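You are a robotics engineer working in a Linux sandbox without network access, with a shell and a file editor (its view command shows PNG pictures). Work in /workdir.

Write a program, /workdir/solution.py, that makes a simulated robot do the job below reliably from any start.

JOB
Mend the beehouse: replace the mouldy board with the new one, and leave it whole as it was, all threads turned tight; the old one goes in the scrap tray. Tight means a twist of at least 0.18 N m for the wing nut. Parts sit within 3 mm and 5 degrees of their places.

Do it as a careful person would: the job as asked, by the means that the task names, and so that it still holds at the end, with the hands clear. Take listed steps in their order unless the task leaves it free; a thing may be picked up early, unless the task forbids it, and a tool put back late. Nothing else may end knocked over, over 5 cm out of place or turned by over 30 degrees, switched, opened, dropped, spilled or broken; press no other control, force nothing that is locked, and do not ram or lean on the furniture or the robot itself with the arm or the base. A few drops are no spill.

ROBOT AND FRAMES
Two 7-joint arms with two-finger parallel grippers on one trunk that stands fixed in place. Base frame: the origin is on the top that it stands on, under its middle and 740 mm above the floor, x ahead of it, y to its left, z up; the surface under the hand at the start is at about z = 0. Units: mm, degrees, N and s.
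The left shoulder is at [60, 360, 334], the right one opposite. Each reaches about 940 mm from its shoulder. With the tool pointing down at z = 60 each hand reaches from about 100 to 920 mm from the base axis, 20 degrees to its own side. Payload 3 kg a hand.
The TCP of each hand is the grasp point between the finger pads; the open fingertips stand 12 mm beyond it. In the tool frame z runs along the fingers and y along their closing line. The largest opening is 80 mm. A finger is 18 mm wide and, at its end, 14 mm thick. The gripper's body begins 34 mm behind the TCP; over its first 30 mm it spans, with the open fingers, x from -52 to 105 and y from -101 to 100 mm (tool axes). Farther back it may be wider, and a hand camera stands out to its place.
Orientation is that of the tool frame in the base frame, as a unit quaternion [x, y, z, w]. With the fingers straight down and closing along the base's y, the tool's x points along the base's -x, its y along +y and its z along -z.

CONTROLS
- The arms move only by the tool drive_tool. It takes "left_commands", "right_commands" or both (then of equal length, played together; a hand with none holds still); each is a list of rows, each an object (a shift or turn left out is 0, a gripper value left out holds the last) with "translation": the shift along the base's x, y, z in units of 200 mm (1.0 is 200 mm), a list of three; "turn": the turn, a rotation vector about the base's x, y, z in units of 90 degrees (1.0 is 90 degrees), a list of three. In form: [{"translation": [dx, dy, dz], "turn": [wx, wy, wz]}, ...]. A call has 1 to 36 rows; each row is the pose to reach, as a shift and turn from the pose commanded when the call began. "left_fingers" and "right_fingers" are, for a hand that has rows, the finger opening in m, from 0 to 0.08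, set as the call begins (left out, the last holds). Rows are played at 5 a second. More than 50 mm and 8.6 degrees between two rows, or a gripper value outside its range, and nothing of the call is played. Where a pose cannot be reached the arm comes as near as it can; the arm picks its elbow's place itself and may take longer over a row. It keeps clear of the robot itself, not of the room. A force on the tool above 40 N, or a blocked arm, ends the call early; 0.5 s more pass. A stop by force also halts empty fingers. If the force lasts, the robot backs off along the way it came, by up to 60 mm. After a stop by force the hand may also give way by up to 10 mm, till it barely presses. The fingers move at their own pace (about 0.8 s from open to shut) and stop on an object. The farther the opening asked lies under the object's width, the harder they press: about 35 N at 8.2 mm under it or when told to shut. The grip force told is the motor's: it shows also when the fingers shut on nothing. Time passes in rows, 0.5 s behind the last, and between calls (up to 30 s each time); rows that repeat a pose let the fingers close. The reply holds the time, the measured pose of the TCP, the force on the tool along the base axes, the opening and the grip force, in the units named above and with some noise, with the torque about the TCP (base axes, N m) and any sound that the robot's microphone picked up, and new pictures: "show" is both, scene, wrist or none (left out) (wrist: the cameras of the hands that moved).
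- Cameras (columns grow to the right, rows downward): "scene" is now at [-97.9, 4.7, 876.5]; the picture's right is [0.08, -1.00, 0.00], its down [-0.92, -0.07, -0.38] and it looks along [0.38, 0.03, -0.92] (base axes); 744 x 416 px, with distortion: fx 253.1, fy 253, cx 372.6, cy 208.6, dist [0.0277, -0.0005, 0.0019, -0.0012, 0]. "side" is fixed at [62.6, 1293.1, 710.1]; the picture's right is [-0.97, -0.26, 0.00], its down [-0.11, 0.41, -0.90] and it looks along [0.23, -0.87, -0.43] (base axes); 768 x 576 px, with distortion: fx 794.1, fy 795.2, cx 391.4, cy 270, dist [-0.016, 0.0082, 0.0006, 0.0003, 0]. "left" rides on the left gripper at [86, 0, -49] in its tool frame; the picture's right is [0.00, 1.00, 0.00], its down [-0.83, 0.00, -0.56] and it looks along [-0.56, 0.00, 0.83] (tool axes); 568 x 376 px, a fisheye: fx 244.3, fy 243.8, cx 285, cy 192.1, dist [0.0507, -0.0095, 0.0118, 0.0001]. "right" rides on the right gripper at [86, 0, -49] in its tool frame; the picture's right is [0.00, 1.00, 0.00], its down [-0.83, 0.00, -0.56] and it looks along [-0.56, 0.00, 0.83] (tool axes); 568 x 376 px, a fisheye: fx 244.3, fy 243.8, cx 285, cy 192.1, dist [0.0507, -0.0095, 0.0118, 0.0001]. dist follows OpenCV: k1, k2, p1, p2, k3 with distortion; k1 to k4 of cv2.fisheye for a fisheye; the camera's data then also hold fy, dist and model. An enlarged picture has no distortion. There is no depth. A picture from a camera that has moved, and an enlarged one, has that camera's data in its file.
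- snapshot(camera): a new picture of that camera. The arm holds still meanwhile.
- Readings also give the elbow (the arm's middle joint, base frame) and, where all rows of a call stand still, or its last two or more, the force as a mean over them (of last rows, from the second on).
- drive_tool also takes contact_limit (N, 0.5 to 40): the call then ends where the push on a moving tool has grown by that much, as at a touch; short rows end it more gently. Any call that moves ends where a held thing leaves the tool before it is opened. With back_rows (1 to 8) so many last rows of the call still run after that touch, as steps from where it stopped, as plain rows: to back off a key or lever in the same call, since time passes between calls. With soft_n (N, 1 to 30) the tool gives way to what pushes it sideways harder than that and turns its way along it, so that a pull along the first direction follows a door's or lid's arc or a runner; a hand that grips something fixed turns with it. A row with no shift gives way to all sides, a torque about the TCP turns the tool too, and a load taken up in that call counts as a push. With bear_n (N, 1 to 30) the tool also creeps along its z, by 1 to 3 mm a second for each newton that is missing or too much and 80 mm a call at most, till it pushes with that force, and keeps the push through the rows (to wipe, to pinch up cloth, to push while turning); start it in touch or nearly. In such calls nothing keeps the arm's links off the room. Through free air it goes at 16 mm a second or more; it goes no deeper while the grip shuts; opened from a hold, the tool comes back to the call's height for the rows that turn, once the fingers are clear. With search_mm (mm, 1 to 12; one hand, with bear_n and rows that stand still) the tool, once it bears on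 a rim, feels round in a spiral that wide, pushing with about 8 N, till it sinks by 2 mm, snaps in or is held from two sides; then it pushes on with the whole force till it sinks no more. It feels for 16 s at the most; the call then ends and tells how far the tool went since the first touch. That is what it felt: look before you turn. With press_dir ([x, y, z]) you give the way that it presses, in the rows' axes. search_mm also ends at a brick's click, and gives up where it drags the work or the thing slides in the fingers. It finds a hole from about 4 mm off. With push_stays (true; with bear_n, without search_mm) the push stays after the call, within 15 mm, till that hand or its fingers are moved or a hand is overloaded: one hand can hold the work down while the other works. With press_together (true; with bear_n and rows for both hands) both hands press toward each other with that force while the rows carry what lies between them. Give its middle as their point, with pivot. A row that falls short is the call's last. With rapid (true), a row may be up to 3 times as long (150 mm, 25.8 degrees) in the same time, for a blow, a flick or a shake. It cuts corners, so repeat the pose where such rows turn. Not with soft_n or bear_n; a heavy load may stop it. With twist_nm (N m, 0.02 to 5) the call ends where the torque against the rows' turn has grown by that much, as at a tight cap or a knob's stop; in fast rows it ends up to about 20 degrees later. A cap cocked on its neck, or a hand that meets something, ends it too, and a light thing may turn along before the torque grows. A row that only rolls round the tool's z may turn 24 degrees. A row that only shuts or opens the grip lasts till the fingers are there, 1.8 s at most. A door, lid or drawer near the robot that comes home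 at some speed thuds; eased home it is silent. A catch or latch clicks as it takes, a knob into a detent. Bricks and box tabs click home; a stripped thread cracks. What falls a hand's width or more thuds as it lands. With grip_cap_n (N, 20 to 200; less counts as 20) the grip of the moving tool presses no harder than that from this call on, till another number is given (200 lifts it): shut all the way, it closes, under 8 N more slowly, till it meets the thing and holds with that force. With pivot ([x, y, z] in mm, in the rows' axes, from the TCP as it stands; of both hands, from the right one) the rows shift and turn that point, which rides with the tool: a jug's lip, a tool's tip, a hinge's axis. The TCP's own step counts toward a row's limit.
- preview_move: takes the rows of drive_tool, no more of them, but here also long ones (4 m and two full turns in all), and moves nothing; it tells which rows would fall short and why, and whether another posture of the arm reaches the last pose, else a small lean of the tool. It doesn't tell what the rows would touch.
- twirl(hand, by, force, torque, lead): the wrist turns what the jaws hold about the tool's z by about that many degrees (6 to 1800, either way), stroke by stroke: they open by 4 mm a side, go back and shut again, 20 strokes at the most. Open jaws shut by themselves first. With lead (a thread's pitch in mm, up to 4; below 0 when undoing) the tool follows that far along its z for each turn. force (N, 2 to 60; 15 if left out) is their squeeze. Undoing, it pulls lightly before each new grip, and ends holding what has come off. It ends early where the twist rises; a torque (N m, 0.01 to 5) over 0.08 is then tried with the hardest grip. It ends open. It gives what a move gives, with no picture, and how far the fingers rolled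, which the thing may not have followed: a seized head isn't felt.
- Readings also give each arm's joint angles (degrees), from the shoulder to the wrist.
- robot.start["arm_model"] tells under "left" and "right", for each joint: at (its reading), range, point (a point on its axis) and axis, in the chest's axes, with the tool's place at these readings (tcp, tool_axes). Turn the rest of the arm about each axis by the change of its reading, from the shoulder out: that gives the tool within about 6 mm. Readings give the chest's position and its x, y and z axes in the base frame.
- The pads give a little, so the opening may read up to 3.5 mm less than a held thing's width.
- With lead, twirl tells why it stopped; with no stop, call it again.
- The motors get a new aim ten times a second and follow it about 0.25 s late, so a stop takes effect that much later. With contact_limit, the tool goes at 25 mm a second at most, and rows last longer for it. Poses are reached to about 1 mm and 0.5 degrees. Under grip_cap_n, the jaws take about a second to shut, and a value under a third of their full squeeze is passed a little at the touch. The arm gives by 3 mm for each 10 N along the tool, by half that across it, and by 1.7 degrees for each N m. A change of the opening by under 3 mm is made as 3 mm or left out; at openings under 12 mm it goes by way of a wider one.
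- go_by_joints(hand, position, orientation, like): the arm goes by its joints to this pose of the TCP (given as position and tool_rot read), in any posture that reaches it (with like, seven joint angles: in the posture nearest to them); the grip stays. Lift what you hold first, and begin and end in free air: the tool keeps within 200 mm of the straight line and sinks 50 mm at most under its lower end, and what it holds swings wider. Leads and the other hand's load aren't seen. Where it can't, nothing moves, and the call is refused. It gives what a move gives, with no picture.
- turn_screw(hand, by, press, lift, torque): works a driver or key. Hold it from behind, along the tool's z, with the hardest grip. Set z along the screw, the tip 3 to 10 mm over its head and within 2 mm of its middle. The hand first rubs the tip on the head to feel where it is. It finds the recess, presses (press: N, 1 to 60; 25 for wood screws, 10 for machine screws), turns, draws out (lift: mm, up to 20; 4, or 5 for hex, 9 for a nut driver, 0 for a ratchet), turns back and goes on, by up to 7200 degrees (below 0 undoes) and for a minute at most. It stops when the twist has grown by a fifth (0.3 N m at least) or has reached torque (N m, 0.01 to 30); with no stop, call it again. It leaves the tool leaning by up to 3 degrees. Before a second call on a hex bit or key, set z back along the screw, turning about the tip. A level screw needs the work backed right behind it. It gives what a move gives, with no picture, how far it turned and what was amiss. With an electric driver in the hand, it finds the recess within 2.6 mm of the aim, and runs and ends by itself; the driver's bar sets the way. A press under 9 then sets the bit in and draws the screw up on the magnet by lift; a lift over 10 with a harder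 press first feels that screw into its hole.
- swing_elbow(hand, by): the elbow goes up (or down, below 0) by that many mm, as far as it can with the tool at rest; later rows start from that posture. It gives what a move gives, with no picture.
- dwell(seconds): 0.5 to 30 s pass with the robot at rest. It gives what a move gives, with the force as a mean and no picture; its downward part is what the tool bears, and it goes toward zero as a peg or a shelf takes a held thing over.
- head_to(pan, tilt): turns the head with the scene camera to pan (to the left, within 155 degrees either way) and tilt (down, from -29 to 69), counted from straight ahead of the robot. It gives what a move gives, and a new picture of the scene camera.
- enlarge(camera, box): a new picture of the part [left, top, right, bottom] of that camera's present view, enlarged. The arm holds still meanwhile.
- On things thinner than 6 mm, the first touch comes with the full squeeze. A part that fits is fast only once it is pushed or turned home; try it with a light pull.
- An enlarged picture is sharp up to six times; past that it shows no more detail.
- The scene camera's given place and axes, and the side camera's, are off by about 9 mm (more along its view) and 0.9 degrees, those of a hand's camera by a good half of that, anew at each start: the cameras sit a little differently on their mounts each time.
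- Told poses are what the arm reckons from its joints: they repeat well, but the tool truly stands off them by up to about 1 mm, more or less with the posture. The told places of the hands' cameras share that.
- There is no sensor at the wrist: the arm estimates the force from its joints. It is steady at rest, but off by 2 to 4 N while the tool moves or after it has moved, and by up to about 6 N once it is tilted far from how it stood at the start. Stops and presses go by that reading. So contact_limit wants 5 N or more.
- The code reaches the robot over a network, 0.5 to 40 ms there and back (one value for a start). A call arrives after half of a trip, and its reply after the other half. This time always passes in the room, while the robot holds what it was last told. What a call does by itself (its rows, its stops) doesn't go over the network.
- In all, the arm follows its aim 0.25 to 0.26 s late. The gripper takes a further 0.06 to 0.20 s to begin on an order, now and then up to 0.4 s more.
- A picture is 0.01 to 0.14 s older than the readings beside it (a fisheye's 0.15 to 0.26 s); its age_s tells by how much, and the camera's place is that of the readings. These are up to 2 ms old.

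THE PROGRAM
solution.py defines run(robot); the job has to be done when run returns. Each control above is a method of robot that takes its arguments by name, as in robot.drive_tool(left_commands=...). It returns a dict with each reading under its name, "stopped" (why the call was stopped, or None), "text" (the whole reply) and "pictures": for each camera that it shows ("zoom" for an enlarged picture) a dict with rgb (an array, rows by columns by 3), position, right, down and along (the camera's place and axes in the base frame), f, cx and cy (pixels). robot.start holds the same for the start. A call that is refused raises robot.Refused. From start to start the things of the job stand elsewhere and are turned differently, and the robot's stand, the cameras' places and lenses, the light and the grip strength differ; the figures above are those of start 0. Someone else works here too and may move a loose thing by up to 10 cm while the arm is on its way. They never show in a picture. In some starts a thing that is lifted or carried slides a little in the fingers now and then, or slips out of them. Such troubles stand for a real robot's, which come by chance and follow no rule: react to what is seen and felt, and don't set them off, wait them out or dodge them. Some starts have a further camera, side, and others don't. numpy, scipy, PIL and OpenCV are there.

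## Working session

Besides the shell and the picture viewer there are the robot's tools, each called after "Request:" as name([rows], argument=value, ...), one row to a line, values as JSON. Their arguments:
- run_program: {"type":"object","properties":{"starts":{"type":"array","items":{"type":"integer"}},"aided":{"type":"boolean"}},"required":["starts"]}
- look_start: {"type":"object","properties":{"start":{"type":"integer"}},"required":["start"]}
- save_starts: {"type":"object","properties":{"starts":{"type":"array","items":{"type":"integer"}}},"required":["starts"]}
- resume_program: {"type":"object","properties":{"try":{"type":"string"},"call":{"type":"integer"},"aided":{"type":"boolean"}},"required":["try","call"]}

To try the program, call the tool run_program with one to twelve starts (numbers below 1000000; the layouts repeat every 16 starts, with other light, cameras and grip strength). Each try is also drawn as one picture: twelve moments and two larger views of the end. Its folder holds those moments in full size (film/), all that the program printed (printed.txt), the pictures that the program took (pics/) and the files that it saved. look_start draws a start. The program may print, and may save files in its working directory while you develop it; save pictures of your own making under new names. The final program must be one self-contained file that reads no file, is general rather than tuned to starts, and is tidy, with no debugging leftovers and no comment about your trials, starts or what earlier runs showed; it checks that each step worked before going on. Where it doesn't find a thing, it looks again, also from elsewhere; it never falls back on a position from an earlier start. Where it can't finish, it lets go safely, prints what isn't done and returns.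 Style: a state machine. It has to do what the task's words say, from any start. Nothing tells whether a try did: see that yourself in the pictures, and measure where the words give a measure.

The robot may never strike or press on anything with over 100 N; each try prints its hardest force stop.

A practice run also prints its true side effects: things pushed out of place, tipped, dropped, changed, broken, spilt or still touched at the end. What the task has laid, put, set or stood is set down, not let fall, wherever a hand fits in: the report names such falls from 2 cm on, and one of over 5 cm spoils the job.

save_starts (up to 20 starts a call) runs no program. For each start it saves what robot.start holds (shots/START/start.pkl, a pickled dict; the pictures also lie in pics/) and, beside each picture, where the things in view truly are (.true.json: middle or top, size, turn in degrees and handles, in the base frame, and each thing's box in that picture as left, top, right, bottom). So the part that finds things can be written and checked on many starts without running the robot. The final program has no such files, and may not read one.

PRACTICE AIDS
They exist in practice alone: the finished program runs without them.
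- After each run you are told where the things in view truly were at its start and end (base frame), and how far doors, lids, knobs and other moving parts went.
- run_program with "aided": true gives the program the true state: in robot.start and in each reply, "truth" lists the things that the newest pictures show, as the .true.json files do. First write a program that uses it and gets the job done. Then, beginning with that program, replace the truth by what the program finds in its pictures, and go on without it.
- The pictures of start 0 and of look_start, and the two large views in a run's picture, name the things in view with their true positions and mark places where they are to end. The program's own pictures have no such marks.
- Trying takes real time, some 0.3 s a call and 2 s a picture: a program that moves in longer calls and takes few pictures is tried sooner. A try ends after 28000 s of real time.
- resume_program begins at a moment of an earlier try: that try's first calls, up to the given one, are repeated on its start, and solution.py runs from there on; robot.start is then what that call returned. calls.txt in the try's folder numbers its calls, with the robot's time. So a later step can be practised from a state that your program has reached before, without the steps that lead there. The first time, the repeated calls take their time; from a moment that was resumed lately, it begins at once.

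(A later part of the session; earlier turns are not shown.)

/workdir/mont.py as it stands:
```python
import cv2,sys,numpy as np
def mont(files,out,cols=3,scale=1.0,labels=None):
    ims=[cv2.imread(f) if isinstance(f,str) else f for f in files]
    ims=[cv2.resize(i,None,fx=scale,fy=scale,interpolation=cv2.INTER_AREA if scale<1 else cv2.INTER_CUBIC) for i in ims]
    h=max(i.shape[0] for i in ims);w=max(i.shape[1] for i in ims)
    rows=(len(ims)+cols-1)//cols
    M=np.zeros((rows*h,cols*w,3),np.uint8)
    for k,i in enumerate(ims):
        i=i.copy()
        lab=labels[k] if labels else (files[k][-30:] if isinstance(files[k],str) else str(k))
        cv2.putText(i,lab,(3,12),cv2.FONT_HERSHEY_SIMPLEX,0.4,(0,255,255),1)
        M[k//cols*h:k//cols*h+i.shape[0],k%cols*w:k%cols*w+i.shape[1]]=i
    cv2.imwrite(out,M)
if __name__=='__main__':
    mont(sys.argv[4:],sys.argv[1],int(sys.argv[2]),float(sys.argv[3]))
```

Request:
run_program(starts=[4,5,9,11,13,14], aided=true)

```text
start 4: the program ran to its end; ended at 27 s after 29 calls; force stops 0; side effects: none; picture: runs/008_start4/film.png
truly, at the start (base frame, mm): blue nest board middle [285.0, 120.0, 30.0], turned -90.0 degrees; white nest board middle [285.0, 120.0, 46.0], turned -90.0 degrees; red nest board middle [285.0, 120.0, 62.0], turned -90.0 degrees; new board middle [218.0, 496.0, 8.0], turned -48.0 degrees; green nest board middle [285.0, 120.0, 94.0], turned -90.0 degrees; orange nest board middle [285.0, 120.0, 110.0], turned -90.0 degrees; nest roof middle [285.0, 120.0, 133.0], turned -90.0 degrees; wing nut middle [240.0, 120.0, 158.0], turned -90.0 degrees; wing nut middle [330.0, 120.0, 158.0], turned -90.0 degrees; mouldy board middle [285.0, 120.0, 78.0], turned -90.0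 degrees; scrap tray top [211.0, -167.0, 4.0], turned -107.0 degrees; leaflet middle [572.0, 89.0, 133.0], turned -79.0 degrees; slate foot middle [285.0, 120.0, 81.0], turned -90.0 degrees
truly, at the end (base frame, mm): blue nest board middle [285.0, 120.0, 30.0], turned -90.0 degrees; white nest board middle [285.0, 120.0, 46.0], turned -90.0 degrees; red nest board middle [285.0, 120.0, 62.0], turned -90.0 degrees; new board middle [218.0, 496.0, 8.0], turned -48.0 degrees; green nest board middle [285.0, 120.0, 94.0], turned -90.0 degrees; orange nest board middle [285.0, 120.0, 110.0], turned -90.0 degrees; nest roof middle [285.0, 120.0, 133.0], turned -90.0 degrees; wing nut middle [240.0, 120.0, 158.0], turned -90.0 degrees; wing nut middle [330.0, 120.0, 158.0], turned -90.0 degrees; mouldy board middle [285.0, 120.0, 78.0], turned -90.0 degrees; scrap tray top [211.0, -167.0, 4.0], turned -107.0 degrees; slate foot middle [285.0, 120.0, 81.0], turned -90.0 degrees; leaflet middle [572.0, 89.0, 133.0], turned -79.0 degrees; scrap tray middle [211.0, -167.0, 14.0], turned -107.0 degrees
 2.6 l [299.8 700.1 399.8] [0. 0. 0.] F [0.9, 2.6, -0.6] T [-0.36, 0.12, 0.16] gap 80.0 0.1 q [-28. -28. -23. 134. -11.  72. -45.] | 
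 5.2 r [249.6   0.1 429.6] [0. 0. 0.] F [-0.6, 1.5, -0.1] T [-0.07, -0.07, -0.08] gap 80.0 0.0 q [ 38. -30.  19. 132.  10.  76.  53.] | 
 7.5 r [ 329.9 -200.   300.7] [ 0.12 20.04  0.02] F [-0.9, 1.9, -0.2] T [-0.17, -0.04, -0.06] gap 80.0 0.0 q [ 30. -29.  -4. 150.   7.  77.  24.] | 
 10.0 r [ 329.8 -200.   300.7] [ 0.12 20.04  0.02] F [-0.8, 1.8, -0.1] T [-0.16, -0.04, -0.07] gap 30.5 0.0 q [ 30. -29.  -4. 150.   7.  77.  24.] | 
 12.1 r [ 329.8 -200.   300.7] [ 0.12 20.04  0.02] F [-0.8, 1.9, -0.2] T [-0.16, -0.04, -0.06] gap 0.0 29.2 q [ 30. -29.  -4. 150.   7.  77.  24.] | 
 15.1 r [265.1 120.2 229.6] [0.   0.34 0.11] F [-1.3, 0.8, -1.6] T [0.01, -0.11, -0.09] gap 79.9 0.0 q [ 43.   4.  24. 131.  -2.  46.  68.] | 
 17.8 r [295.6 139.6 280. ] [59.85 -0.51 -0.03] F [0.4, -0.1, -1.2] T [0.14, -0.01, -0.17] gap 79.9 0.1 q [ 40.   4.  25. 122.  -2.  54.   7.] | 
 20.6 r [274.9 140.2 280. ] [119.84  -0.07  -0.36] F [-0.5, 1.8, -2.2] T [-0.03, -0.09, 0.01] gap 79.9 0.0 q [ 39.   3.  28. 124.  -2.  54. -52.] | 
 23.3 r [305.  120.5 230.3] [-179.77    0.23    0.34] F [-1.3, 1.3, 0.0] T [0.18, -0.14, -0.15] gap 79.9 0.0 q [  34.    7.   29.  127.   -5.   47. -114.] | 
 26.9 r [285.3  79.3 199.9] [90.16  0.   -0.16] F [-0.4, 0.4, 1.1] T [0.1, -0.11, -0.08] gap 79.9 0.1 q [ 37.   2.  26. 138.  -2.  40. -26.] |

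start 5: the program ran to its end; ended at 27 s after 29 calls; force stops 0; side effects: none; picture: runs/008_start5/film.png
truly, at the start (base frame, mm): blue nest board middle [285.0, 170.0, 30.0], turned -90.0 degrees; white nest board middle [285.0, 170.0, 46.0], turned -90.0 degrees; red nest board middle [285.0, 170.0, 62.0], turned -90.0 degrees; new board middle [354.0, 325.0, 8.0], turned 56.0 degrees; green nest board middle [285.0, 170.0, 94.0], turned -90.0 degrees; orange nest board middle [285.0, 170.0, 110.0], turned -90.0 degrees; nest roof middle [285.0, 170.0, 133.0], turned -90.0 degrees; wing nut middle [240.0, 170.0, 158.0], turned -90.0 degrees; wing nut middle [330.0, 170.0, 158.0], turned -90.0 degrees; mouldy board middle [285.0, 170.0, 78.0], turned -90.0 degrees; scrap tray top [257.0, -72.0, 4.0], turned -75.0 degrees; leaflet middle [570.0, 48.0, 133.0], turned -84.0 degrees
truly, at the end (base frame, mm): blue nest board middle [285.0, 170.0, 30.0], turned -90.0 degrees; white nest board middle [285.0, 170.0, 46.0], turned -90.0 degrees; red nest board middle [285.0, 170.0, 62.0], turned -90.0 degrees; new board middle [354.0, 325.0, 8.0], turned 56.0 degrees; green nest board middle [285.0, 170.0, 94.0], turned -90.0 degrees; orange nest board middle [285.0, 170.0, 110.0], turned -90.0 degrees; nest roof middle [285.0, 170.0, 133.0], turned -90.0 degrees; wing nut middle [240.0, 170.0, 158.0], turned -90.0 degrees; wing nut middle [330.0, 170.0, 158.0], turned -90.0 degrees; mouldy board middle [285.0, 170.0, 78.0], turned -90.0 degrees; scrap tray top [257.0, -72.0, 4.0], turned -75.0 degrees; slate foot middle [285.0, 170.0, 81.0], turned -90.0 degrees; scrap tray middle [257.0, -72.0, 14.0], turned -75.0 degrees; leaflet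 middle [570.0, 48.0, 133.0], turned -84.0 degrees
 2.5 l [299.4 700.  399.6] [ 0.11 -0.11 -0.  ] F [1.1, -2.3, 0.3] T [0.28, 0.1, -0.01] gap 80.1 0.0 q [-29. -28. -23. 134. -11.  72. -45.] | 
 5.3 r [249.8  -0.1 429.7] [0. 0. 0.] F [0.7, -1.5, 0.6] T [0.14, -0.07, -0.12] gap 80.1 0.0 q [ 41. -29.  17. 132.   9.  76.  54.] | 
 7.7 r [ 330.7 -200.3  300.5] [-0.26 20.04 -0.16] F [-0.1, 0.1, -1.3] T [0.01, -0.14, -0.11] gap 80.1 0.0 q [ 33. -29.  -7. 150.   6.  77.  25.] | 
 10.0 r [ 330.6 -200.2  300.6] [-0.26 20.04 -0.16] F [-0.1, 0.3, -1.3] T [-0.01, -0.14, -0.07] gap 30.0 0.1 q [ 33. -29.  -7. 150.   6.  77.  25.] | 
 12.1 r [ 330.6 -200.2  300.6] [-0.26 20.04 -0.16] F [-0.1, 0.2, -1.3] T [0.0, -0.14, -0.1] gap 0.0 29.6 q [ 33. -29.  -7. 150.   6.  77.  25.] | 
 15.3 r [264.4 170.8 229.5] [ 0.23 -0.11  0.11] F [0.8, -0.5, 0.0] T [0.08, -0.14, -0.23] gap 80.1 0.0 q [ 49.  11.  21. 121.  -5.  48.  72.] | 
 18.1 r [295.4 189.3 280.1] [59.75  0.06 -0.1 ] F [0.3, -0.4, 0.3] T [0.26, -0.19, 0.02] gap 80.1 0.0 q [ 46.  12.  22. 112.  -6.  57.  11.] | 
 20.9 r [275.2 190.5 280.5] [120.41   0.06   0.1 ] F [0.0, -0.2, -0.1] T [0.1, -0.19, -0.16] gap 80.1 0.1 q [ 41.  12.  29. 113.  -7.  57. -47.] | 
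 23.8 r [305.2 169.8 229.4] [179.89   0.11   0.11] F [1.2, -0.1, 0.3] T [0.07, -0.09, 0.06] gap 80.1 0.1 q [  33.   15.   34.  118.  -11.   50. -107.] | 
 27.4 r [284.9 129.8 200.3] [90.   -0.24 -0.08] F [0.0, -1.8, 0.5] T [0.3, -0.18, 0.0] gap 80.1 0.1 q [ 40.  10.  25. 129.  -6.  42. -20.] |

start 9: the program ran to its end; ended at 28 s after 29 calls; force stops 0; side effects: none; picture: runs/008_start9/film.png
truly, at the start (base frame, mm): blue nest board middle [235.0, 70.0, 30.0], turned -90.0 degrees; white nest board middle [235.0, 70.0, 46.0], turned -90.0 degrees; red nest board middle [235.0, 70.0, 62.0], turned -90.0 degrees; new board middle [104.0, 195.0, 8.0], turned 92.0 degrees; green nest board middle [235.0, 70.0, 94.0], turned -90.0 degrees; orange nest board middle [235.0, 70.0, 110.0], turned -90.0 degrees; nest roof middle [235.0, 70.0, 133.0], turned -90.0 degrees; wing nut middle [190.0, 70.0, 158.0], turned -90.0 degrees; wing nut middle [280.0, 70.0, 158.0], turned -90.0 degrees; mouldy board middle [235.0, 70.0, 78.0], turned -90.0 degrees; scrap tray top [383.0, -301.0, 4.0], turned -52.0 degrees; leaflet middle [528.0, 94.0, 133.0], turned -74.0 degrees; scrap tray middle [383.0, -301.0, 14.0], turned -52.0 degrees
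truly, at the end (base frame, mm): blue nest board middle [235.0, 70.0, 30.0], turned -90.0 degrees; white nest board middle [235.0, 70.0, 46.0], turned -90.0 degrees; red nest board middle [235.0, 70.0, 62.0], turned -90.0 degrees; new board middle [104.0, 195.0, 8.0], turned 92.0 degrees; green nest board middle [235.0, 70.0, 94.0], turned -90.0 degrees; orange nest board middle [235.0, 70.0, 110.0], turned -90.0 degrees; nest roof middle [235.0, 70.0, 133.0], turned -90.0 degrees; wing nut middle [190.0, 70.0, 158.0], turned -90.0 degrees; wing nut middle [280.0, 70.0, 158.0], turned -90.0 degrees; mouldy board middle [235.0, 70.0, 78.0], turned -90.0 degrees; scrap tray top [383.0, -301.0, 4.0], turned -52.0 degrees; slate foot middle [235.0, 70.0, 81.0], turned -90.0 degrees; leaflet middle [528.0, 94.0, 133.0], turned -74.0 degrees; scrap tray middle [383.0, -301.0, 14.0], turned -52.0 degrees
 3.5 l [299.7 700.2 399.5] [ 0.11  0.   -0.11] F [0.8, 1.5, -1.7] T [-0.17, 0.1, -0.3] gap 80.0 0.0 q [-17. -31. -32. 134. -16.  73. -40.] | 
 6.3 r [249.8  -0.3 430.2] [0. 0. 0.] F [0.3, -1.5, 1.0] T [0.06, -0.13, 0.09] gap 80.0 0.0 q [ 25. -33.  30. 131.  16.  78.  48.] | 
 8.7 r [ 330.3 -200.2  299.5] [ 0.1  20.04 -0.1 ] F [0.2, 0.2, 1.3] T [0.0, 0.11, 0.26] gap 80.0 0.0 q [ 17. -28.   8. 150.  12.  78.  19.] | 
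 11.0 r [ 330.4 -200.2  299.8] [ 0.1  20.04 -0.1 ] F [0.0, 0.7, 1.4] T [-0.09, 0.06, 0.27] gap 30.4 0.0 q [ 17. -29.   8. 150.  12.  78.  19.] | 
 13.3 r [ 330.4 -200.2  299.7] [ 0.1  20.04 -0.1 ] F [-0.3, 0.8, 1.5] T [-0.08, 0.05, 0.27] gap 0.0 25.7 q [ 17. -29.   8. 150.  12.  78.  19.] | 
 16.1 r [214.1  70.5 229.8] [-0.11 -0.11  0.11] F [1.0, -0.9, 1.1] T [0.01, -0.01, 0.01] gap 80.0 0.0 q [ 27.  -9.  44. 143.   9.  44.  64.] | 
 18.9 r [245.5  90.1 279.8] [60.16  0.1   0.06] F [0.0, -0.9, 0.3] T [-0.04, -0.1, 0.03] gap 80.0 0.1 q [ 31.  -8.  36. 134.   6.  52.   3.] | 
 21.7 r [225.3  90.2 280. ] [119.9    0.11   0.2 ] F [1.5, 0.6, 1.7] T [-0.04, -0.01, 0.03] gap 80.0 0.2 q [ 38.  -9.  32. 136.   6.  52. -55.] | 
 24.6 r [254.7  69.5 230.6] [179.89  -0.11  -0.23] F [-0.2, 1.0, 1.9] T [-0.27, 0.06, 0.14] gap 80.0 0.0 q [  40.   -5.   26.  141.    4.   44. -117.] | 
 28.2 r [235.5  30.4 199.5] [90.08  0.08 -0.24] F [0.5, 1.0, 0.9] T [-0.06, -0.03, 0.08] gap 80.0 0.1 q [ 34.  -9.  32. 150.   8.  38. -30.] |

start 11: the program ran to its end; ended at 28 s after 29 calls; force stops 0; side effects: none; picture: runs/008_start11/film.png
truly, at the start (base frame, mm): blue nest board middle [285.0, 220.0, 30.0], turned -90.0 degrees; white nest board middle [285.0, 220.0, 46.0], turned -90.0 degrees; red nest board middle [285.0, 220.0, 62.0], turned -90.0 degrees; new board middle [357.0, 373.0, 8.0], turned -75.0 degrees; green nest board middle [285.0, 220.0, 94.0], turned -90.0 degrees; orange nest board middle [285.0, 220.0, 110.0], turned -90.0 degrees; nest roof middle [285.0, 220.0, 133.0], turned -90.0 degrees; wing nut middle [240.0, 220.0, 158.0], turned -90.0 degrees; wing nut middle [330.0, 220.0, 158.0], turned -90.0 degrees; mouldy board middle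 [285.0, 220.0, 78.0], turned -90.0 degrees; scrap tray top [309.0, -180.0, 4.0], turned -67.0 degrees; leaflet middle [596.0, 206.0, 133.0], turned -94.0 degrees
truly, at the end (base frame, mm): blue nest board middle [285.0, 220.0, 30.0], turned -90.0 degrees; white nest board middle [285.0, 220.0, 46.0], turned -90.0 degrees; red nest board middle [285.0, 220.0, 62.0], turned -90.0 degrees; new board middle [357.0, 373.0, 8.0], turned -75.0 degrees; green nest board middle [285.0, 220.0, 94.0], turned -90.0 degrees; orange nest board middle [285.0, 220.0, 110.0], turned -90.0 degrees; nest roof middle [285.0, 220.0, 133.0], turned -90.0 degrees; wing nut middle [240.0, 220.0, 158.0], turned -90.0 degrees; wing nut middle [330.0, 220.0, 158.0], turned -90.0 degrees; mouldy board middle [285.0, 220.0, 78.0], turned -90.0 degrees; scrap tray top [309.0, -180.0, 4.0], turned -67.0 degrees; slate foot middle [285.0, 220.0, 81.0], turned -90.0 degrees; leaflet middle [596.0, 206.0, 133.0], turned -94.0 degrees; scrap tray middle [309.0, -180.0, 14.0], turned -67.0 degrees
 2.4 l [299.5 700.2 400.3] [0. 0. 0.] F [0.9, -0.4, 1.4] T [-0.1, 0.12, 0.04] gap 79.9 0.1 q [-35. -27. -17. 134.  -8.  72. -48.] | 
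 5.2 r [250.   -0.3 430.1] [ 0.11 -0.    0.11] F [1.3, -0.2, 0.3] T [0.1, 0.06, 0.06] gap 79.9 0.0 q [ 42. -29.  17. 132.   8.  76.  54.] | 
 7.6 r [ 329.5 -199.6  300.1] [-0.26 19.92 -0.16] F [0.4, -0.3, 0.6] T [0.16, -0.01, -0.13] gap 79.9 0.1 q [ 33. -29.  -7. 150.   6.  77.  25.] | 
 10.1 r [ 329.5 -199.5  300.2] [-0.26 19.92 -0.16] F [0.5, -0.3, 0.4] T [0.16, 0.0, -0.11] gap 30.2 0.0 q [ 33. -29.  -7. 150.   6.  77.  25.] | 
 12.3 r [ 329.5 -199.5  300.1] [-0.26 19.92 -0.16] F [0.3, -0.3, 0.6] T [0.16, -0.01, -0.12] gap 0.0 32.0 q [ 33. -29.  -7. 150.   6.  77.  25.] | 
 15.7 r [265.4 219.3 229.8] [-0.11  0.11 -0.  ] F [1.1, -0.3, 0.2] T [0.07, 0.0, 0.01] gap 79.7 0.1 q [ 54.  18.  18. 110.  -7.  52.  75.] | 
 18.6 r [295.3 240.  279.8] [60.26  0.1   0.06] F [-0.2, 0.7, -0.9] T [-0.08, -0.1, -0.07] gap 79.7 0.1 q [ 48.  21.  23. 100.  -9.  61.  14.] | 
 21.4 r [274.9 240.5 280.2] [119.74   0.14  -0.21] F [0.0, 0.2, -0.2] T [0.02, -0.1, -0.07] gap 79.7 0.0 q [ 42.  21.  32. 102. -12.  61. -41.] | 
 24.3 r [304.6 219.8 229.9] [-179.77   -0.12    0.23] F [-0.4, 0.1, 0.0] T [0.07, -0.1, -0.06] gap 79.7 0.0 q [  32.   25.   39.  106.  -19.   55. -101.] | 
 27.9 r [285.1 180.4 200.5] [89.84 -0.24 -0.24] F [0.0, -0.1, 0.2] T [0.17, -0.02, -0.1] gap 79.7 0.0 q [ 42.  17.  27. 119. -11.  46. -15.] |

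start 13: the program ran to its end; ended at 27 s after 29 calls; force stops 0; side effects: none; picture: runs/008_start13/film.png
truly, at the start (base frame, mm): blue nest board middle [235.0, 120.0, 30.0], turned -90.0 degrees; white nest board middle [235.0, 120.0, 46.0], turned -90.0 degrees; red nest board middle [235.0, 120.0, 62.0], turned -90.0 degrees; new board middle [331.0, 385.0, 8.0], turned -166.0 degrees; green nest board middle [235.0, 120.0, 94.0], turned -90.0 degrees; orange nest board middle [235.0, 120.0, 110.0], turned -90.0 degrees; nest roof middle [235.0, 120.0, 133.0], turned -90.0 degrees; wing nut middle [190.0, 120.0, 158.0], turned -90.0 degrees; wing nut middle [280.0, 120.0, 158.0], turned -90.0 degrees; mouldy board middle [235.0, 120.0, 78.0], turned -90.0 degrees; scrap tray top [339.0, -151.0, 4.0], turned -99.0 degrees; leaflet middle [589.0, 198.0, 133.0], turned -92.0 degrees; scrap tray middle [339.0, -151.0, 14.0], turned -99.0 degrees
truly, at the end (base frame, mm): blue nest board middle [235.0, 120.0, 30.0], turned -90.0 degrees; white nest board middle [235.0, 120.0, 46.0], turned -90.0 degrees; red nest board middle [235.0, 120.0, 62.0], turned -90.0 degrees; new board middle [331.0, 385.0, 8.0], turned -166.0 degrees; green nest board middle [235.0, 120.0, 94.0], turned -90.0 degrees; orange nest board middle [235.0, 120.0, 110.0], turned -90.0 degrees; nest roof middle [235.0, 120.0, 133.0], turned -90.0 degrees; wing nut middle [190.0, 120.0, 158.0], turned -90.0 degrees; wing nut middle [280.0, 120.0, 158.0], turned -90.0 degrees; mouldy board middle [235.0, 120.0, 78.0], turned -90.0 degrees; scrap tray top [339.0, -151.0, 4.0], turned -99.0 degrees; slate foot middle [235.0, 120.0, 81.0], turned -90.0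 degrees; scrap tray middle [339.0, -151.0, 14.0], turned -99.0 degrees; leaflet middle [589.0, 198.0, 133.0], turned -92.0 degrees
 3.1 l [299.7 700.  399.8] [0. 0. 0.] F [-0.2, 0.2, -0.8] T [-0.09, -0.01, -0.22] gap 80.0 0.1 q [-20. -30. -30. 134. -15.  73. -42.] | 
 5.4 r [249.9   0.4 429.8] [0. 0. 0.] F [-0.4, 0.9, -0.8] T [0.13, -0.05, -0.05] gap 80.0 0.0 q [ 40. -29.  18. 132.   9.  76.  54.] | 
 7.8 r [ 329.9 -201.   299.7] [ 0.22 19.92 -0.08] F [-0.8, 0.7, 0.2] T [-0.18, -0.16, 0.05] gap 80.0 0.1 q [ 32. -29.  -6. 150.   6.  77.  24.] | 
 10.2 r [ 329.9 -200.9  299.7] [ 0.22 19.92 -0.08] F [-1.0, 0.8, 0.2] T [-0.19, -0.18, 0.04] gap 30.2 0.0 q [ 32. -29.  -6. 150.   6.  77.  25.] | 
 12.3 r [ 329.8 -200.9  300.1] [ 0.22 19.92 -0.08] F [-0.3, 0.4, 0.0] T [0.07, -0.07, 0.06] gap 0.0 29.2 q [ 32. -29.  -6. 150.   6.  77.  25.] | 
 15.3 r [215.5 120.  230. ] [-0.34  0.34  0.23] F [0.4, 0.0, -0.2] T [0.01, -0.04, -0.03] gap 79.4 0.1 q [ 45.   1.  27. 134.   0.  45.  72.] | 
 18.0 r [245.  140.5 280.5] [60.26 -0.21  0.14] F [-2.4, -0.2, -2.5] T [0.0, -0.19, -0.07] gap 79.4 0.1 q [ 43.   1.  26. 126.  -0.  53.  10.] | 
 20.8 r [224.8 140.  279.4] [119.84  -0.17  -0.3 ] F [0.3, -0.2, -0.8] T [0.01, 0.08, 0.02] gap 79.4 0.1 q [ 44.  -0.  28. 127.   0.  53. -48.] | 
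 23.6 r [255.2 120.2 230.2] [-180.      0.     -0.11] F [-2.4, -0.1, -0.5] T [-0.01, -0.16, 0.12] gap 79.4 0.0 q [  41.    3.   27.  132.   -2.   46. -111.] | 
 27.1 r [234.9  80.  199.8] [90.16  0.16  0.16] F [-0.1, 1.4, -0.7] T [-0.08, 0.08, -0.04] gap 79.4 0.0 q [ 41.  -1.  27. 141.   1.  40. -22.] |

start 14: the program ran to its end; ended at 27 s after 29 calls; force stops 0; side effects: none; picture: runs/008_start14/film.png
truly, at the start (base frame, mm): blue nest board middle [285.0, 220.0, 30.0], turned -90.0 degrees; white nest board middle [285.0, 220.0, 46.0], turned -90.0 degrees; red nest board middle [285.0, 220.0, 62.0], turned -90.0 degrees; new board middle [289.0, 402.0, 8.0], turned -61.0 degrees; green nest board middle [285.0, 220.0, 94.0], turned -90.0 degrees; orange nest board middle [285.0, 220.0, 110.0], turned -90.0 degrees; nest roof middle [285.0, 220.0, 133.0], turned -90.0 degrees; wing nut middle [240.0, 220.0, 158.0], turned -90.0 degrees; wing nut middle [330.0, 220.0, 158.0], turned -90.0 degrees; mouldy board middle [285.0, 220.0, 78.0], turned -90.0 degrees; scrap tray top [230.0, -160.0, 4.0], turned -105.0 degrees; leaflet middle [549.0, 165.0, 133.0], turned -85.0 degrees; slate foot middle [285.0, 220.0, 81.0], turned -90.0 degrees
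truly, at the end (base frame, mm): blue nest board middle [285.0, 220.0, 30.0], turned -90.0 degrees; white nest board middle [285.0, 220.0, 46.0], turned -90.0 degrees; red nest board middle [285.0, 220.0, 62.0], turned -90.0 degrees; new board middle [289.0, 402.0, 8.0], turned -61.0 degrees; green nest board middle [285.0, 220.0, 94.0], turned -90.0 degrees; orange nest board middle [285.0, 220.0, 110.0], turned -90.0 degrees; nest roof middle [285.0, 220.0, 133.0], turned -90.0 degrees; wing nut middle [240.0, 220.0, 158.0], turned -90.0 degrees; wing nut middle [330.0, 220.0, 158.0], turned -90.0 degrees; mouldy board middle [285.0, 220.0, 78.0], turned -90.0 degrees; scrap tray top [230.0, -160.0, 4.0], turned -105.0 degrees; slate foot middle [285.0, 220.0, 81.0], turned -90.0 degrees; leaflet middle [549.0, 165.0, 133.0], turned -85.0 degrees; scrap tray middle [230.0, -160.0, 14.0], turned -105.0 degrees
 2.4 l [299.7 700.2 400.1] [0. 0. 0.] F [-0.6, -2.1, 0.7] T [0.22, -0.17, -0.05] gap 80.0 0.0 q [-26. -28. -25. 134. -12.  72. -44.] | 
 5.1 r [250.1  -0.5 430.4] [0. 0. 0.] F [-0.8, -0.4, 1.4] T [0.06, 0.0, -0.14] gap 80.0 0.0 q [ 46. -29.  13. 132.   6.  76.  56.] | 
 7.5 r [ 329.3 -199.9  299.9] [ 0.2  19.92 -0.2 ] F [0.7, -0.3, -0.3] T [-0.05, 0.22, 0.05] gap 80.0 0.0 q [ 38. -29. -12. 150.   4.  76.  27.] | 
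 9.7 r [ 329.3 -199.9  299.9] [-0.26 19.92 -0.16] F [0.6, -0.6, -0.2] T [-0.01, 0.19, 0.05] gap 30.0 0.1 q [ 38. -29. -12. 150.   4.  76.  28.] | 
 11.8 r [ 329.3 -199.9  299.9] [-0.26 19.92 -0.16] F [0.5, -0.8, -0.1] T [0.02, 0.19, 0.03] gap 0.0 20.7 q [ 38. -29. -12. 150.   4.  76.  28.] | 
 15.2 r [265.3 220.1 229.5] [0.   0.34 0.23] F [0.1, -0.9, 0.6] T [0.03, 0.06, 0.15] gap 80.0 0.1 q [ 60.  18.  11. 111.  -4.  52.  73.] | 
 17.9 r [295.4 239.8 280.5] [60.41 -0.2  -0.12] F [-0.5, -1.1, -0.4] T [-0.07, 0.03, 0.03] gap 80.0 0.1 q [ 52.  20.  19. 100.  -7.  60.  13.] | 
 20.7 r [274.8 240.3 279.4] [119.9   -0.02  -0.26] F [0.7, -0.4, 0.4] T [-0.03, 0.28, 0.1] gap 80.0 0.0 q [ 46.  20.  27. 102. -11.  60. -43.] | 
 23.4 r [305.4 220.1 230.4] [179.77   0.11  -0.11] F [0.1, 0.2, 1.2] T [0.03, 0.11, 0.01] gap 80.0 0.2 q [  36.   24.   35.  107.  -16.   54. -102.] | 
 26.9 r [284.4 179.8 200. ] [90.16 -0.32  0.16] F [0.2, 0.6, 0.2] T [-0.23, 0.13, 0.1] gap 80.0 0.1 q [ 45.  17.  23. 119.  -9.  46. -17.] |
```

```bash
cd /workdir; cat runs/008_start4/log.txt | cut -c1-130;  cat runs/008_start11/log.txt | cut -c1-100 | awk 'NR%3==0'; ls -la --time-style=full-iso runs/008*/data.pkl
```

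```text
fingers left [299.8 700.1 399.8] [ 86.6   0.6 -48.9] [ 90.05 -34.25   0.05] ['stopped', 'text', '0.94 times; it has an f, cx and c
survey right [249.6   0.1 429.6] [ 85.8   0.9 -48.5] [ 90.05 -34.26   0.03] ['stopped', 'text', 'taken', 'truth', 'pictures']
survey right [249.6   0.1 429.6] [ 85.8   0.9 -48.5] [ 90.05 -34.26   0.03] ['stopped', 'text', '1.01 times; it has an f, cx and c
fingers right [ 329.9 -200.   300.7] [ 85.89   1.25 -48.72] [ 90.13 -34.22   0.05] ['stopped', 'text', 'taken', 'truth', 'pictures
fingers right [ 329.9 -200.   300.7] [ 85.98   1.25 -48.69] [ 90.13 -34.22   0.06] ['stopped', 'text', '0.94 times; it has an f, c
fingers right [ 329.9 -200.   300.7] [ 85.98   1.25 -48.69] [ 90.13 -34.23   0.07] ['stopped', 'text', '2.27 times; it has an f, c
fingers right [ 329.9 -200.   300.7] [ 85.98   1.25 -48.69] [ 90.13 -34.23   0.07] ['stopped', 'text', '2.27 times; it has an f, c
fingers right [ 329.8 -200.   300.7] [ 85.89   1.35 -48.72] [ 90.13 -34.24   0.07] ['stopped', 'text', '1.81 times; it has an f, c
fingers right [ 329.8 -200.   300.7] [ 85.89   1.35 -48.72] [ 90.13 -34.23   0.07] ['stopped', 'text', '3.12 times; it has an f, c
house right [265.1 120.2 229.6] [ 85.89   1.1  -48.38] [ 90.1  -34.32   0.14] ['stopped', 'text', 'taken', 'truth', 'pictures']
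house right [265.1 120.2 229.6] [ 85.89   1.1  -48.38] [ 90.1  -34.32   0.14] ['stopped', 'text', '1.61 times; it has an f, cx and
house right [295.6 139.6 280. ] [ 85.06   0.62 -48.66] [ 90.16 -34.16   0.11] ['stopped', 'text', 'taken', 'truth', 'pictures']
house right [295.6 139.6 280. ] [ 85.06   0.62 -48.66] [ 90.16 -34.16   0.11] ['stopped', 'text', '1.61 times; it has an f, cx and
house right [274.9 140.2 280. ] [ 85.14  -0.3  -48.51] [ 90.14 -34.17   0.01] ['stopped', 'text', 'taken', 'truth', 'pictures']
house right [274.9 140.2 280. ] [ 85.14  -0.3  -48.51] [ 90.14 -34.17   0.01] ['stopped', 'text', '1.61 times; it has an f, cx and
house right [305.  120.5 230.3] [ 86.    -0.87 -48.36] [ 90.08 -34.2    0.09] ['stopped', 'text', 'taken', 'truth', 'pictures']
house right [305.  120.5 230.3] [ 86.    -0.87 -48.36] [ 90.08 -34.2    0.09] ['stopped', 'text', '1.61 times; it has an f, cx and
house right [285.3  79.3 199.9] [ 85.1   0.  -48.4] [ 90.14 -34.17   0.06] ['stopped', 'text', 'taken', 'truth', 'pictures']
house right [285.3  79.3 199.9] [ 85.1   0.  -48.4] [ 90.14 -34.17   0.06] ['stopped', 'text', '1.61 times; it has an f, cx and cy
survey right [250.   -0.3 430.1] [ 86.2   -0.73 -48.5 ] [ 90.02 -34.3    0.08] ['stopped', 'text', '
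fingers right [ 329.5 -199.6  300.1] [ 85.94  -1.43 -48.73] [ 89.85 -34.3    0.05] ['stopped', 'text
fingers right [ 329.5 -199.5  300.1] [ 85.94  -1.43 -48.73] [ 89.86 -34.31   0.05] ['stopped', 'text
house right [295.3 240.  279.8] [ 86.92  -0.16 -48.65] [ 89.93 -34.23   0.11] ['stopped', 'text', 't
house right [274.9 240.5 280.2] [ 87.1    0.57 -48.49] [ 89.97 -34.23   0.04] ['stopped', 'text', '1
house right [285.1 180.4 200.5] [ 87.09   0.15 -48.77] [ 89.94 -34.11   0.01] ['stopped', 'text', 't
-rw-r--r-- 1 agent agent 16144034 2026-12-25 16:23:21.727120742 +0000 runs/008_start11/data.pkl
-rw-r--r-- 1 agent agent 16146412 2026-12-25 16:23:27.251120742 +0000 runs/008_start13/data.pkl
-rw-r--r-- 1 agent agent 16144726 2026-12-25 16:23:49.083120742 +0000 runs/008_start14/data.pkl
-rw-r--r-- 1 agent agent 16147246 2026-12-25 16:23:48.723120742 +0000 runs/008_start4/data.pkl
-rw-r--r-- 1 agent agent 16146270 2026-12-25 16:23:24.563120742 +0000 runs/008_start5/data.pkl
-rw-r--r-- 1 agent agent 16145989 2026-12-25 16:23:21.887120742 +0000 runs/008_start9/data.pkl
```

```bash
cd /workdir
cat > vis.py <<'E'
import numpy as np, cv2
from scipy.optimize import least_squares
from scipy.spatial.transform import Rotation

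def frame(p=(0,0,0), turn=(0,0,0)):
    T=np.eye(4); T[:3,:3]=Rotation.from_rotvec(turn,degrees=True).as_matrix(); T[:3,3]=p; return T
def flat(x,y,z,yaw): return frame((x,y,z),(0,0,yaw))
def nudge(v): return frame(v[:3],v[3:6])
inv=np.linalg.inv
def carry(T,P): return np.asarray(P,float)@T[:3,:3].T+T[:3,3]
a=np.radians(34.2)
NOM=np.array([[0,-np.cos(a),-np.sin(a),86],[1,0,0,0],[0,-np.sin(a),np.cos(a),-49],[0,0,0,1.]])
class View:
    def __init__(s,pic,tcp,gap):
        s.pic=pic; s.gap=gap
        s.img=cv2.GaussianBlur(np.sqrt(pic['rgb'].astype(np.float32)/255+.02),(0,0),.7)
        A=np.stack([pic['right'],pic['down'],pic['along']],1)
        s.tool=np.eye(4); s.tool[:3,:3]=Rotation.from_matrix(A@NOM[:3,:3].T).as_matrix(); s.tool[:3,3]=tcp
    def pix(s,C):
        p=s.pic; x,y,z=C[...,0],C[...,1],C[...,2]
        if p.get('model')=='fisheye':
            r=np.hypot(x,y)+1e-9; t=np.arctan2(r,z); k=p['dist']; t2=t*t
            m=t*(1+t2*(k[0]+t2*(k[1]+t2*(k[2]+t2*k[3]))))/r
            return np.stack([p['cx']+p['f']*m*x,p['cy']+p['fy']*m*y],-1)
        z=np.maximum(z,1e-3)
        return np.stack([p['cx']+p['f']*x/z,p['cy']+p['f']*y/z],-1)
    def edges(s,M,P,T,reach):
        uv=s.pix(carry(M,P)); d=s.pix(carry(M,P+.1*T))-uv; d/=np.linalg.norm(d,axis=1)[:,None]+1e-9
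        n=d[:,::-1]*[1,-1]
        o=np.arange(-reach-1,reach+1.01,.5)
        g=(uv[:,None,None]+o[None,:,None,None]*n[:,None,None]+np.array([-1.5,0,1.5])[None,None,:,None]*d[:,None,None]).astype(np.float32).reshape(len(P),-1,2)
        pr=cv2.remap(s.img,g[...,0],g[...,1],cv2.INTER_CUBIC,borderMode=cv2.BORDER_REPLICATE).reshape(len(P),len(o),3,3).mean(2)
        G=np.linalg.norm(pr[:,2:]-pr[:,:-2],axis=2); o=o[1:-1]
        pk=(G[:,1:-1]>=G[:,:-2])&(G[:,1:-1]>G[:,2:])
        sc=G[:,1:-1]*pk*np.exp(-.7*(o[1:-1]/reach)**2)
        k=sc.argmax(1)+1; i=np.arange(len(P))
        l,m,r=G[i,k-1],G[i,k],G[i,k+1]
        off=o[k]+.25*(l-r)/np.minimum(l-2*m+r,-1e-9)
        h,w=s.img.shape[:2]
        ok=(sc.max(1)>.012)&(uv[:,0]>3)&(uv[:,0]<w-4)&(uv[:,1]>3)&(uv[:,1]<h-4)
        return uv+np.clip(off,-99,99)[:,None]*n,n,ok*np.minimum(1,m/.05)
def segs(lines,step=3.):
    P=[];T=[]
    for a,b in lines:
        a,b=np.array(a,float),np.array(b,float); L=np.linalg.norm(b-a); n=max(2,int(L/step)) if step>0 else int(-step)
        t=(np.arange(n)+.5)/n; P.append(a+t[:,None]*(b-a)); T.append(np.tile((b-a)/L,(n,1)))
    return np.concatenate(P),np.concatenate(T)
def ring(c,r,n=16):
    t=np.arange(n)*2*np.pi/n
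    return np.array(c)+r*np.stack([np.cos(t),np.sin(t),0*t],1),np.stack([-np.sin(t),np.cos(t),0*t],1)
def join(*m): return np.concatenate([k[0] for k in m]),np.concatenate([k[1] for k in m])
def fit(x,terms,reaches,prior=None):
    """terms(x) -> list of (view, M, P, T)"""
    x=np.array(x,float)
    for reach in reaches:
        found=[v.edges(M,P,T,reach*getattr(v,'k',1)) for v,M,P,T in terms(x)]
        def res(y):
            r=[w*((v.pix(carry(M,P))-q)*n).sum(1) for (v,M,P,T),(q,n,w) in zip(terms(y),found)]
            return np.concatenate(r+([prior(y)] if prior else []))
        sol=least_squares(res,x,loss='cauchy',f_scale=max(.3,reach/6),max_nfev=12,diff_step=None,x_scale='jac'); x=sol.x
    w=np.concatenate([f[2] for f in found]); r=res(x)[:len(w)]
    return x,np.median(np.abs(r[w>.5])),((np.abs(r)<.7*w)&(w>0)).mean(),sol
def draw(v,M,P,scale=1):
    im=cv2.resize(v.pic['rgb'][...,::-1].copy(),None,fx=scale,fy=scale,interpolation=cv2.INTER_CUBIC)
    for u in v.pix(carry(M,P)):
        if np.abs(u).max()<3000: cv2.circle(im,(int(((u[0]+.5)*scale-.5)*16),int(((u[1]+.5)*scale-.5)*16)),14,(255,255,0),-1,cv2.LINE_AA,4)
    return im
E
cat > t1.py <<'E'
from vis import *
import pickle
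from mont import mont
np.set_printoptions(precision=2,suppress=True,linewidth=170)
def roof(d):
    a,zs,e1,W,L=d
    l=[]
    for s in(1,-1):
        l+=[((-L,s*a,30),(L,s*a,30)),((s*L,-a,30),(s*L,a,30)),((-L,s*W,e1),(L,s*W,e1))]
        for t in(1,-1): l+=[((t*L,s*(a+4),zs+(e1-zs)*4/(W-a)),(t*L,s*W,e1))]
    return join(segs(l,-24),ring((45,0,43),1.5,12),ring((-45,0,43),1.5,12))
out={}
for st in(4,5,9,11,13,14):
    c,data=pickle.load(open(f'runs/008_start{st}/data.pkl','rb'))
    V=[View(d['pic'],d['p'],d['gap']) for d in data if d['tag']=='house' and 'model' not in d['pic']]
    d0=[10,20,3,46,88]
    def terms(x):
        m=roof(x[10:15] if len(x)>10 else d0); H=flat(c[0]+x[6],c[1]+x[7],118+x[8],x[9])
        return [(v,inv(v.tool@NOM@nudge(x))@H,*m) for v in V]
    x,e,g,sol=fit(np.zeros(10),terms,[25,20,15,10,6],lambda y:y[6:10]*10)
    x,e,g,sol=fit(np.r_[x,d0],terms,[6,5,4,3,2,2],lambda y:np.r_[y[8]*10])
    print(st,x,e,g); out[st]=x
    if st==5: mont([draw(v,M,P) for v,M,P,T in terms(x)],'v/a.png',3,0.9)
pickle.dump(out,open('cal.pkl','wb'))
E
time python3 t1.py
```

```text
4 [-2.04  2.08  0.51 -0.42 -0.23  0.17  0.1   0.01  0.   -0.32 11.92 18.55  4.21 46.07 87.86] 0.20451603517244996 0.7984848484848485
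5 [ 5.03 -2.63  0.06 -0.46 -0.12  0.11 -0.24  0.05  0.   -0.17 11.97 18.7   4.06 46.12 87.86] 0.2231759199845103 0.7681818181818182
9 [-0.58 -0.16 -0.38 -0.13  0.34  0.08  0.42 -0.22 -0.   -0.   11.93 18.46  4.29 46.02 87.72] 0.19211019127576434 0.796969696969697
11 [ 0.54 -0.68 10.82  0.   -0.12  0.46 -0.29  0.36  0.    0.04 11.92 18.35  4.15 46.03 87.95] 0.17822641937668945 0.818939393939394
13 [-2.84  5.68 -5.43  0.02 -0.19  0.29  0.17 -0.2  -0.   -0.22 11.9  18.04  4.21 45.98 87.88] 0.2512767711368731 0.8037878787878788
14 [ 0.12  0.88 -3.08  0.12  0.16 -0.02  0.4  -0.07 -0.   -0.07 11.93 18.54  4.18 46.06 87.83] 0.2056025233591687 0.7962121212121213
real	0m11.810s
user	0m21.505s
sys	0m0.373s
```

View /workdir/v/a.png

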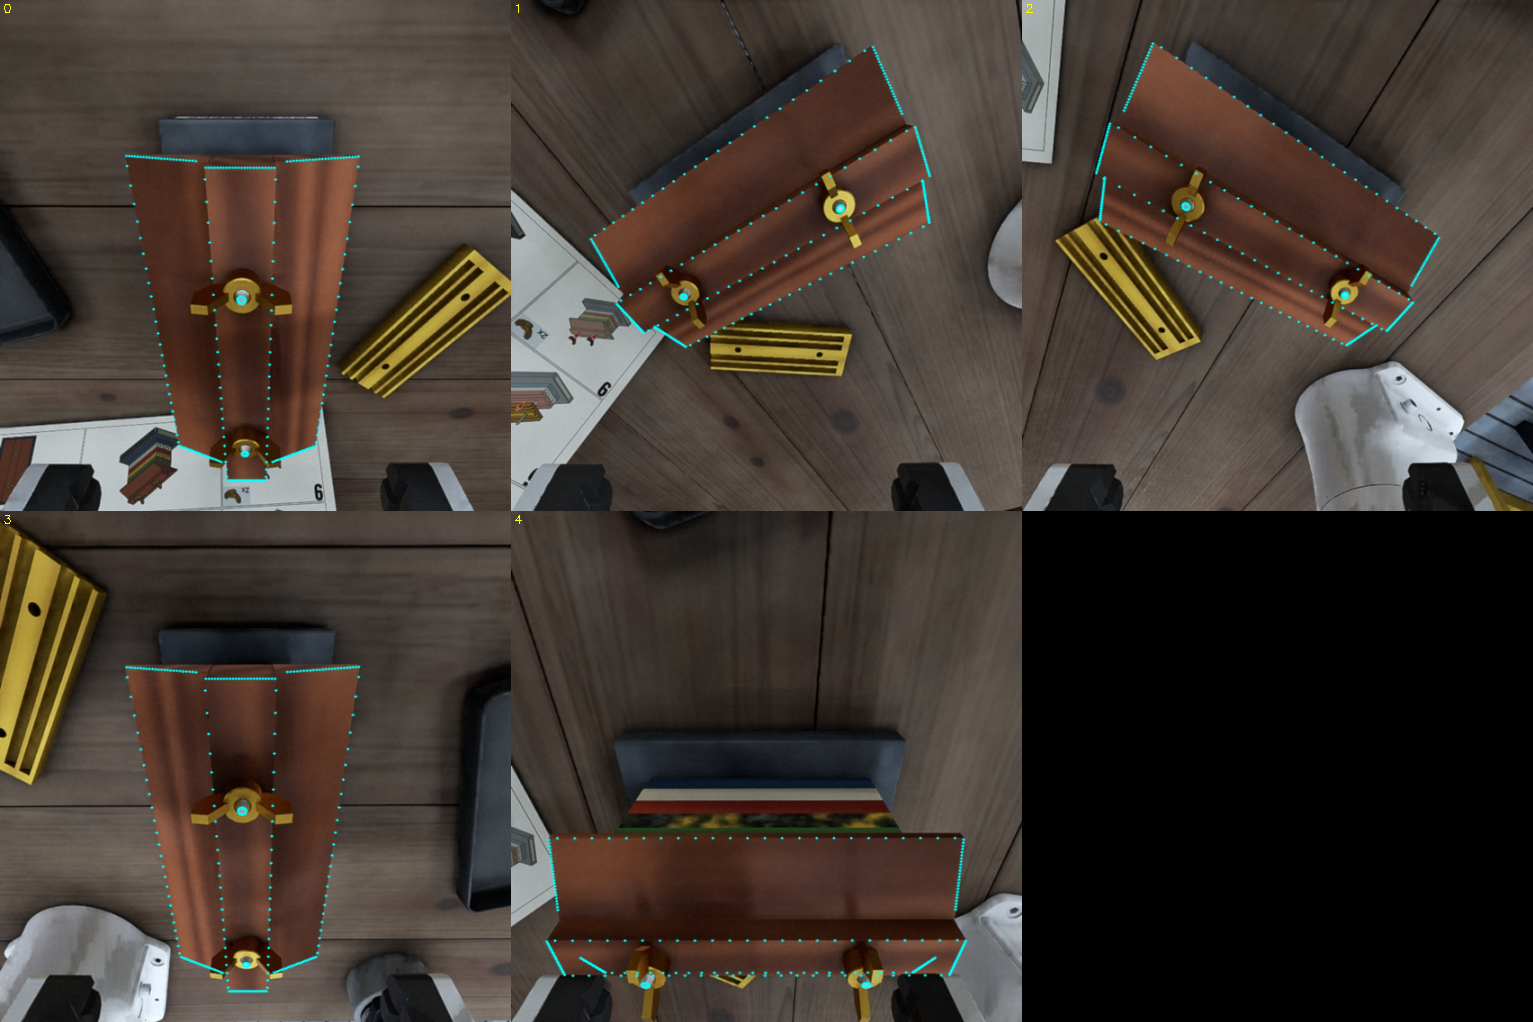

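```bash
cd /workdir; cat > t2.py <<'E'
from vis import *
import pickle
from mont import mont
np.set_printoptions(precision=2,suppress=True,linewidth=170)
cal=pickle.load(open('cal.pkl','rb'))
ims=[]
st=9
c,data=pickle.load(open(f'runs/008_start{st}/data.pkl','rb'))
F=[d for d in data if d['tag']=='fingers' and d['side']=='right' and 'model' not in d['pic']]
for d in F[1:]:
    im=d['pic']['rgb'][...,::-1].copy()
    im=(255*(im/255)**.6).astype(np.uint8)
    for k in range(0,568,50):
        cv2.line(im,(k,0),(k,6),(0,255,0)); cv2.line(im,(0,k),(6,k),(0,255,0))
        cv2.putText(im,str(k),(k+2,25),0,.3,(0,255,0)); cv2.putText(im,str(k),(8,k+3),0,.3,(0,255,0))
    ims.append(im)
mont(ims,'v/a.png',2,1.3,labels=['']*4)
E
python3 t2.py
```

```text
(no output)
```

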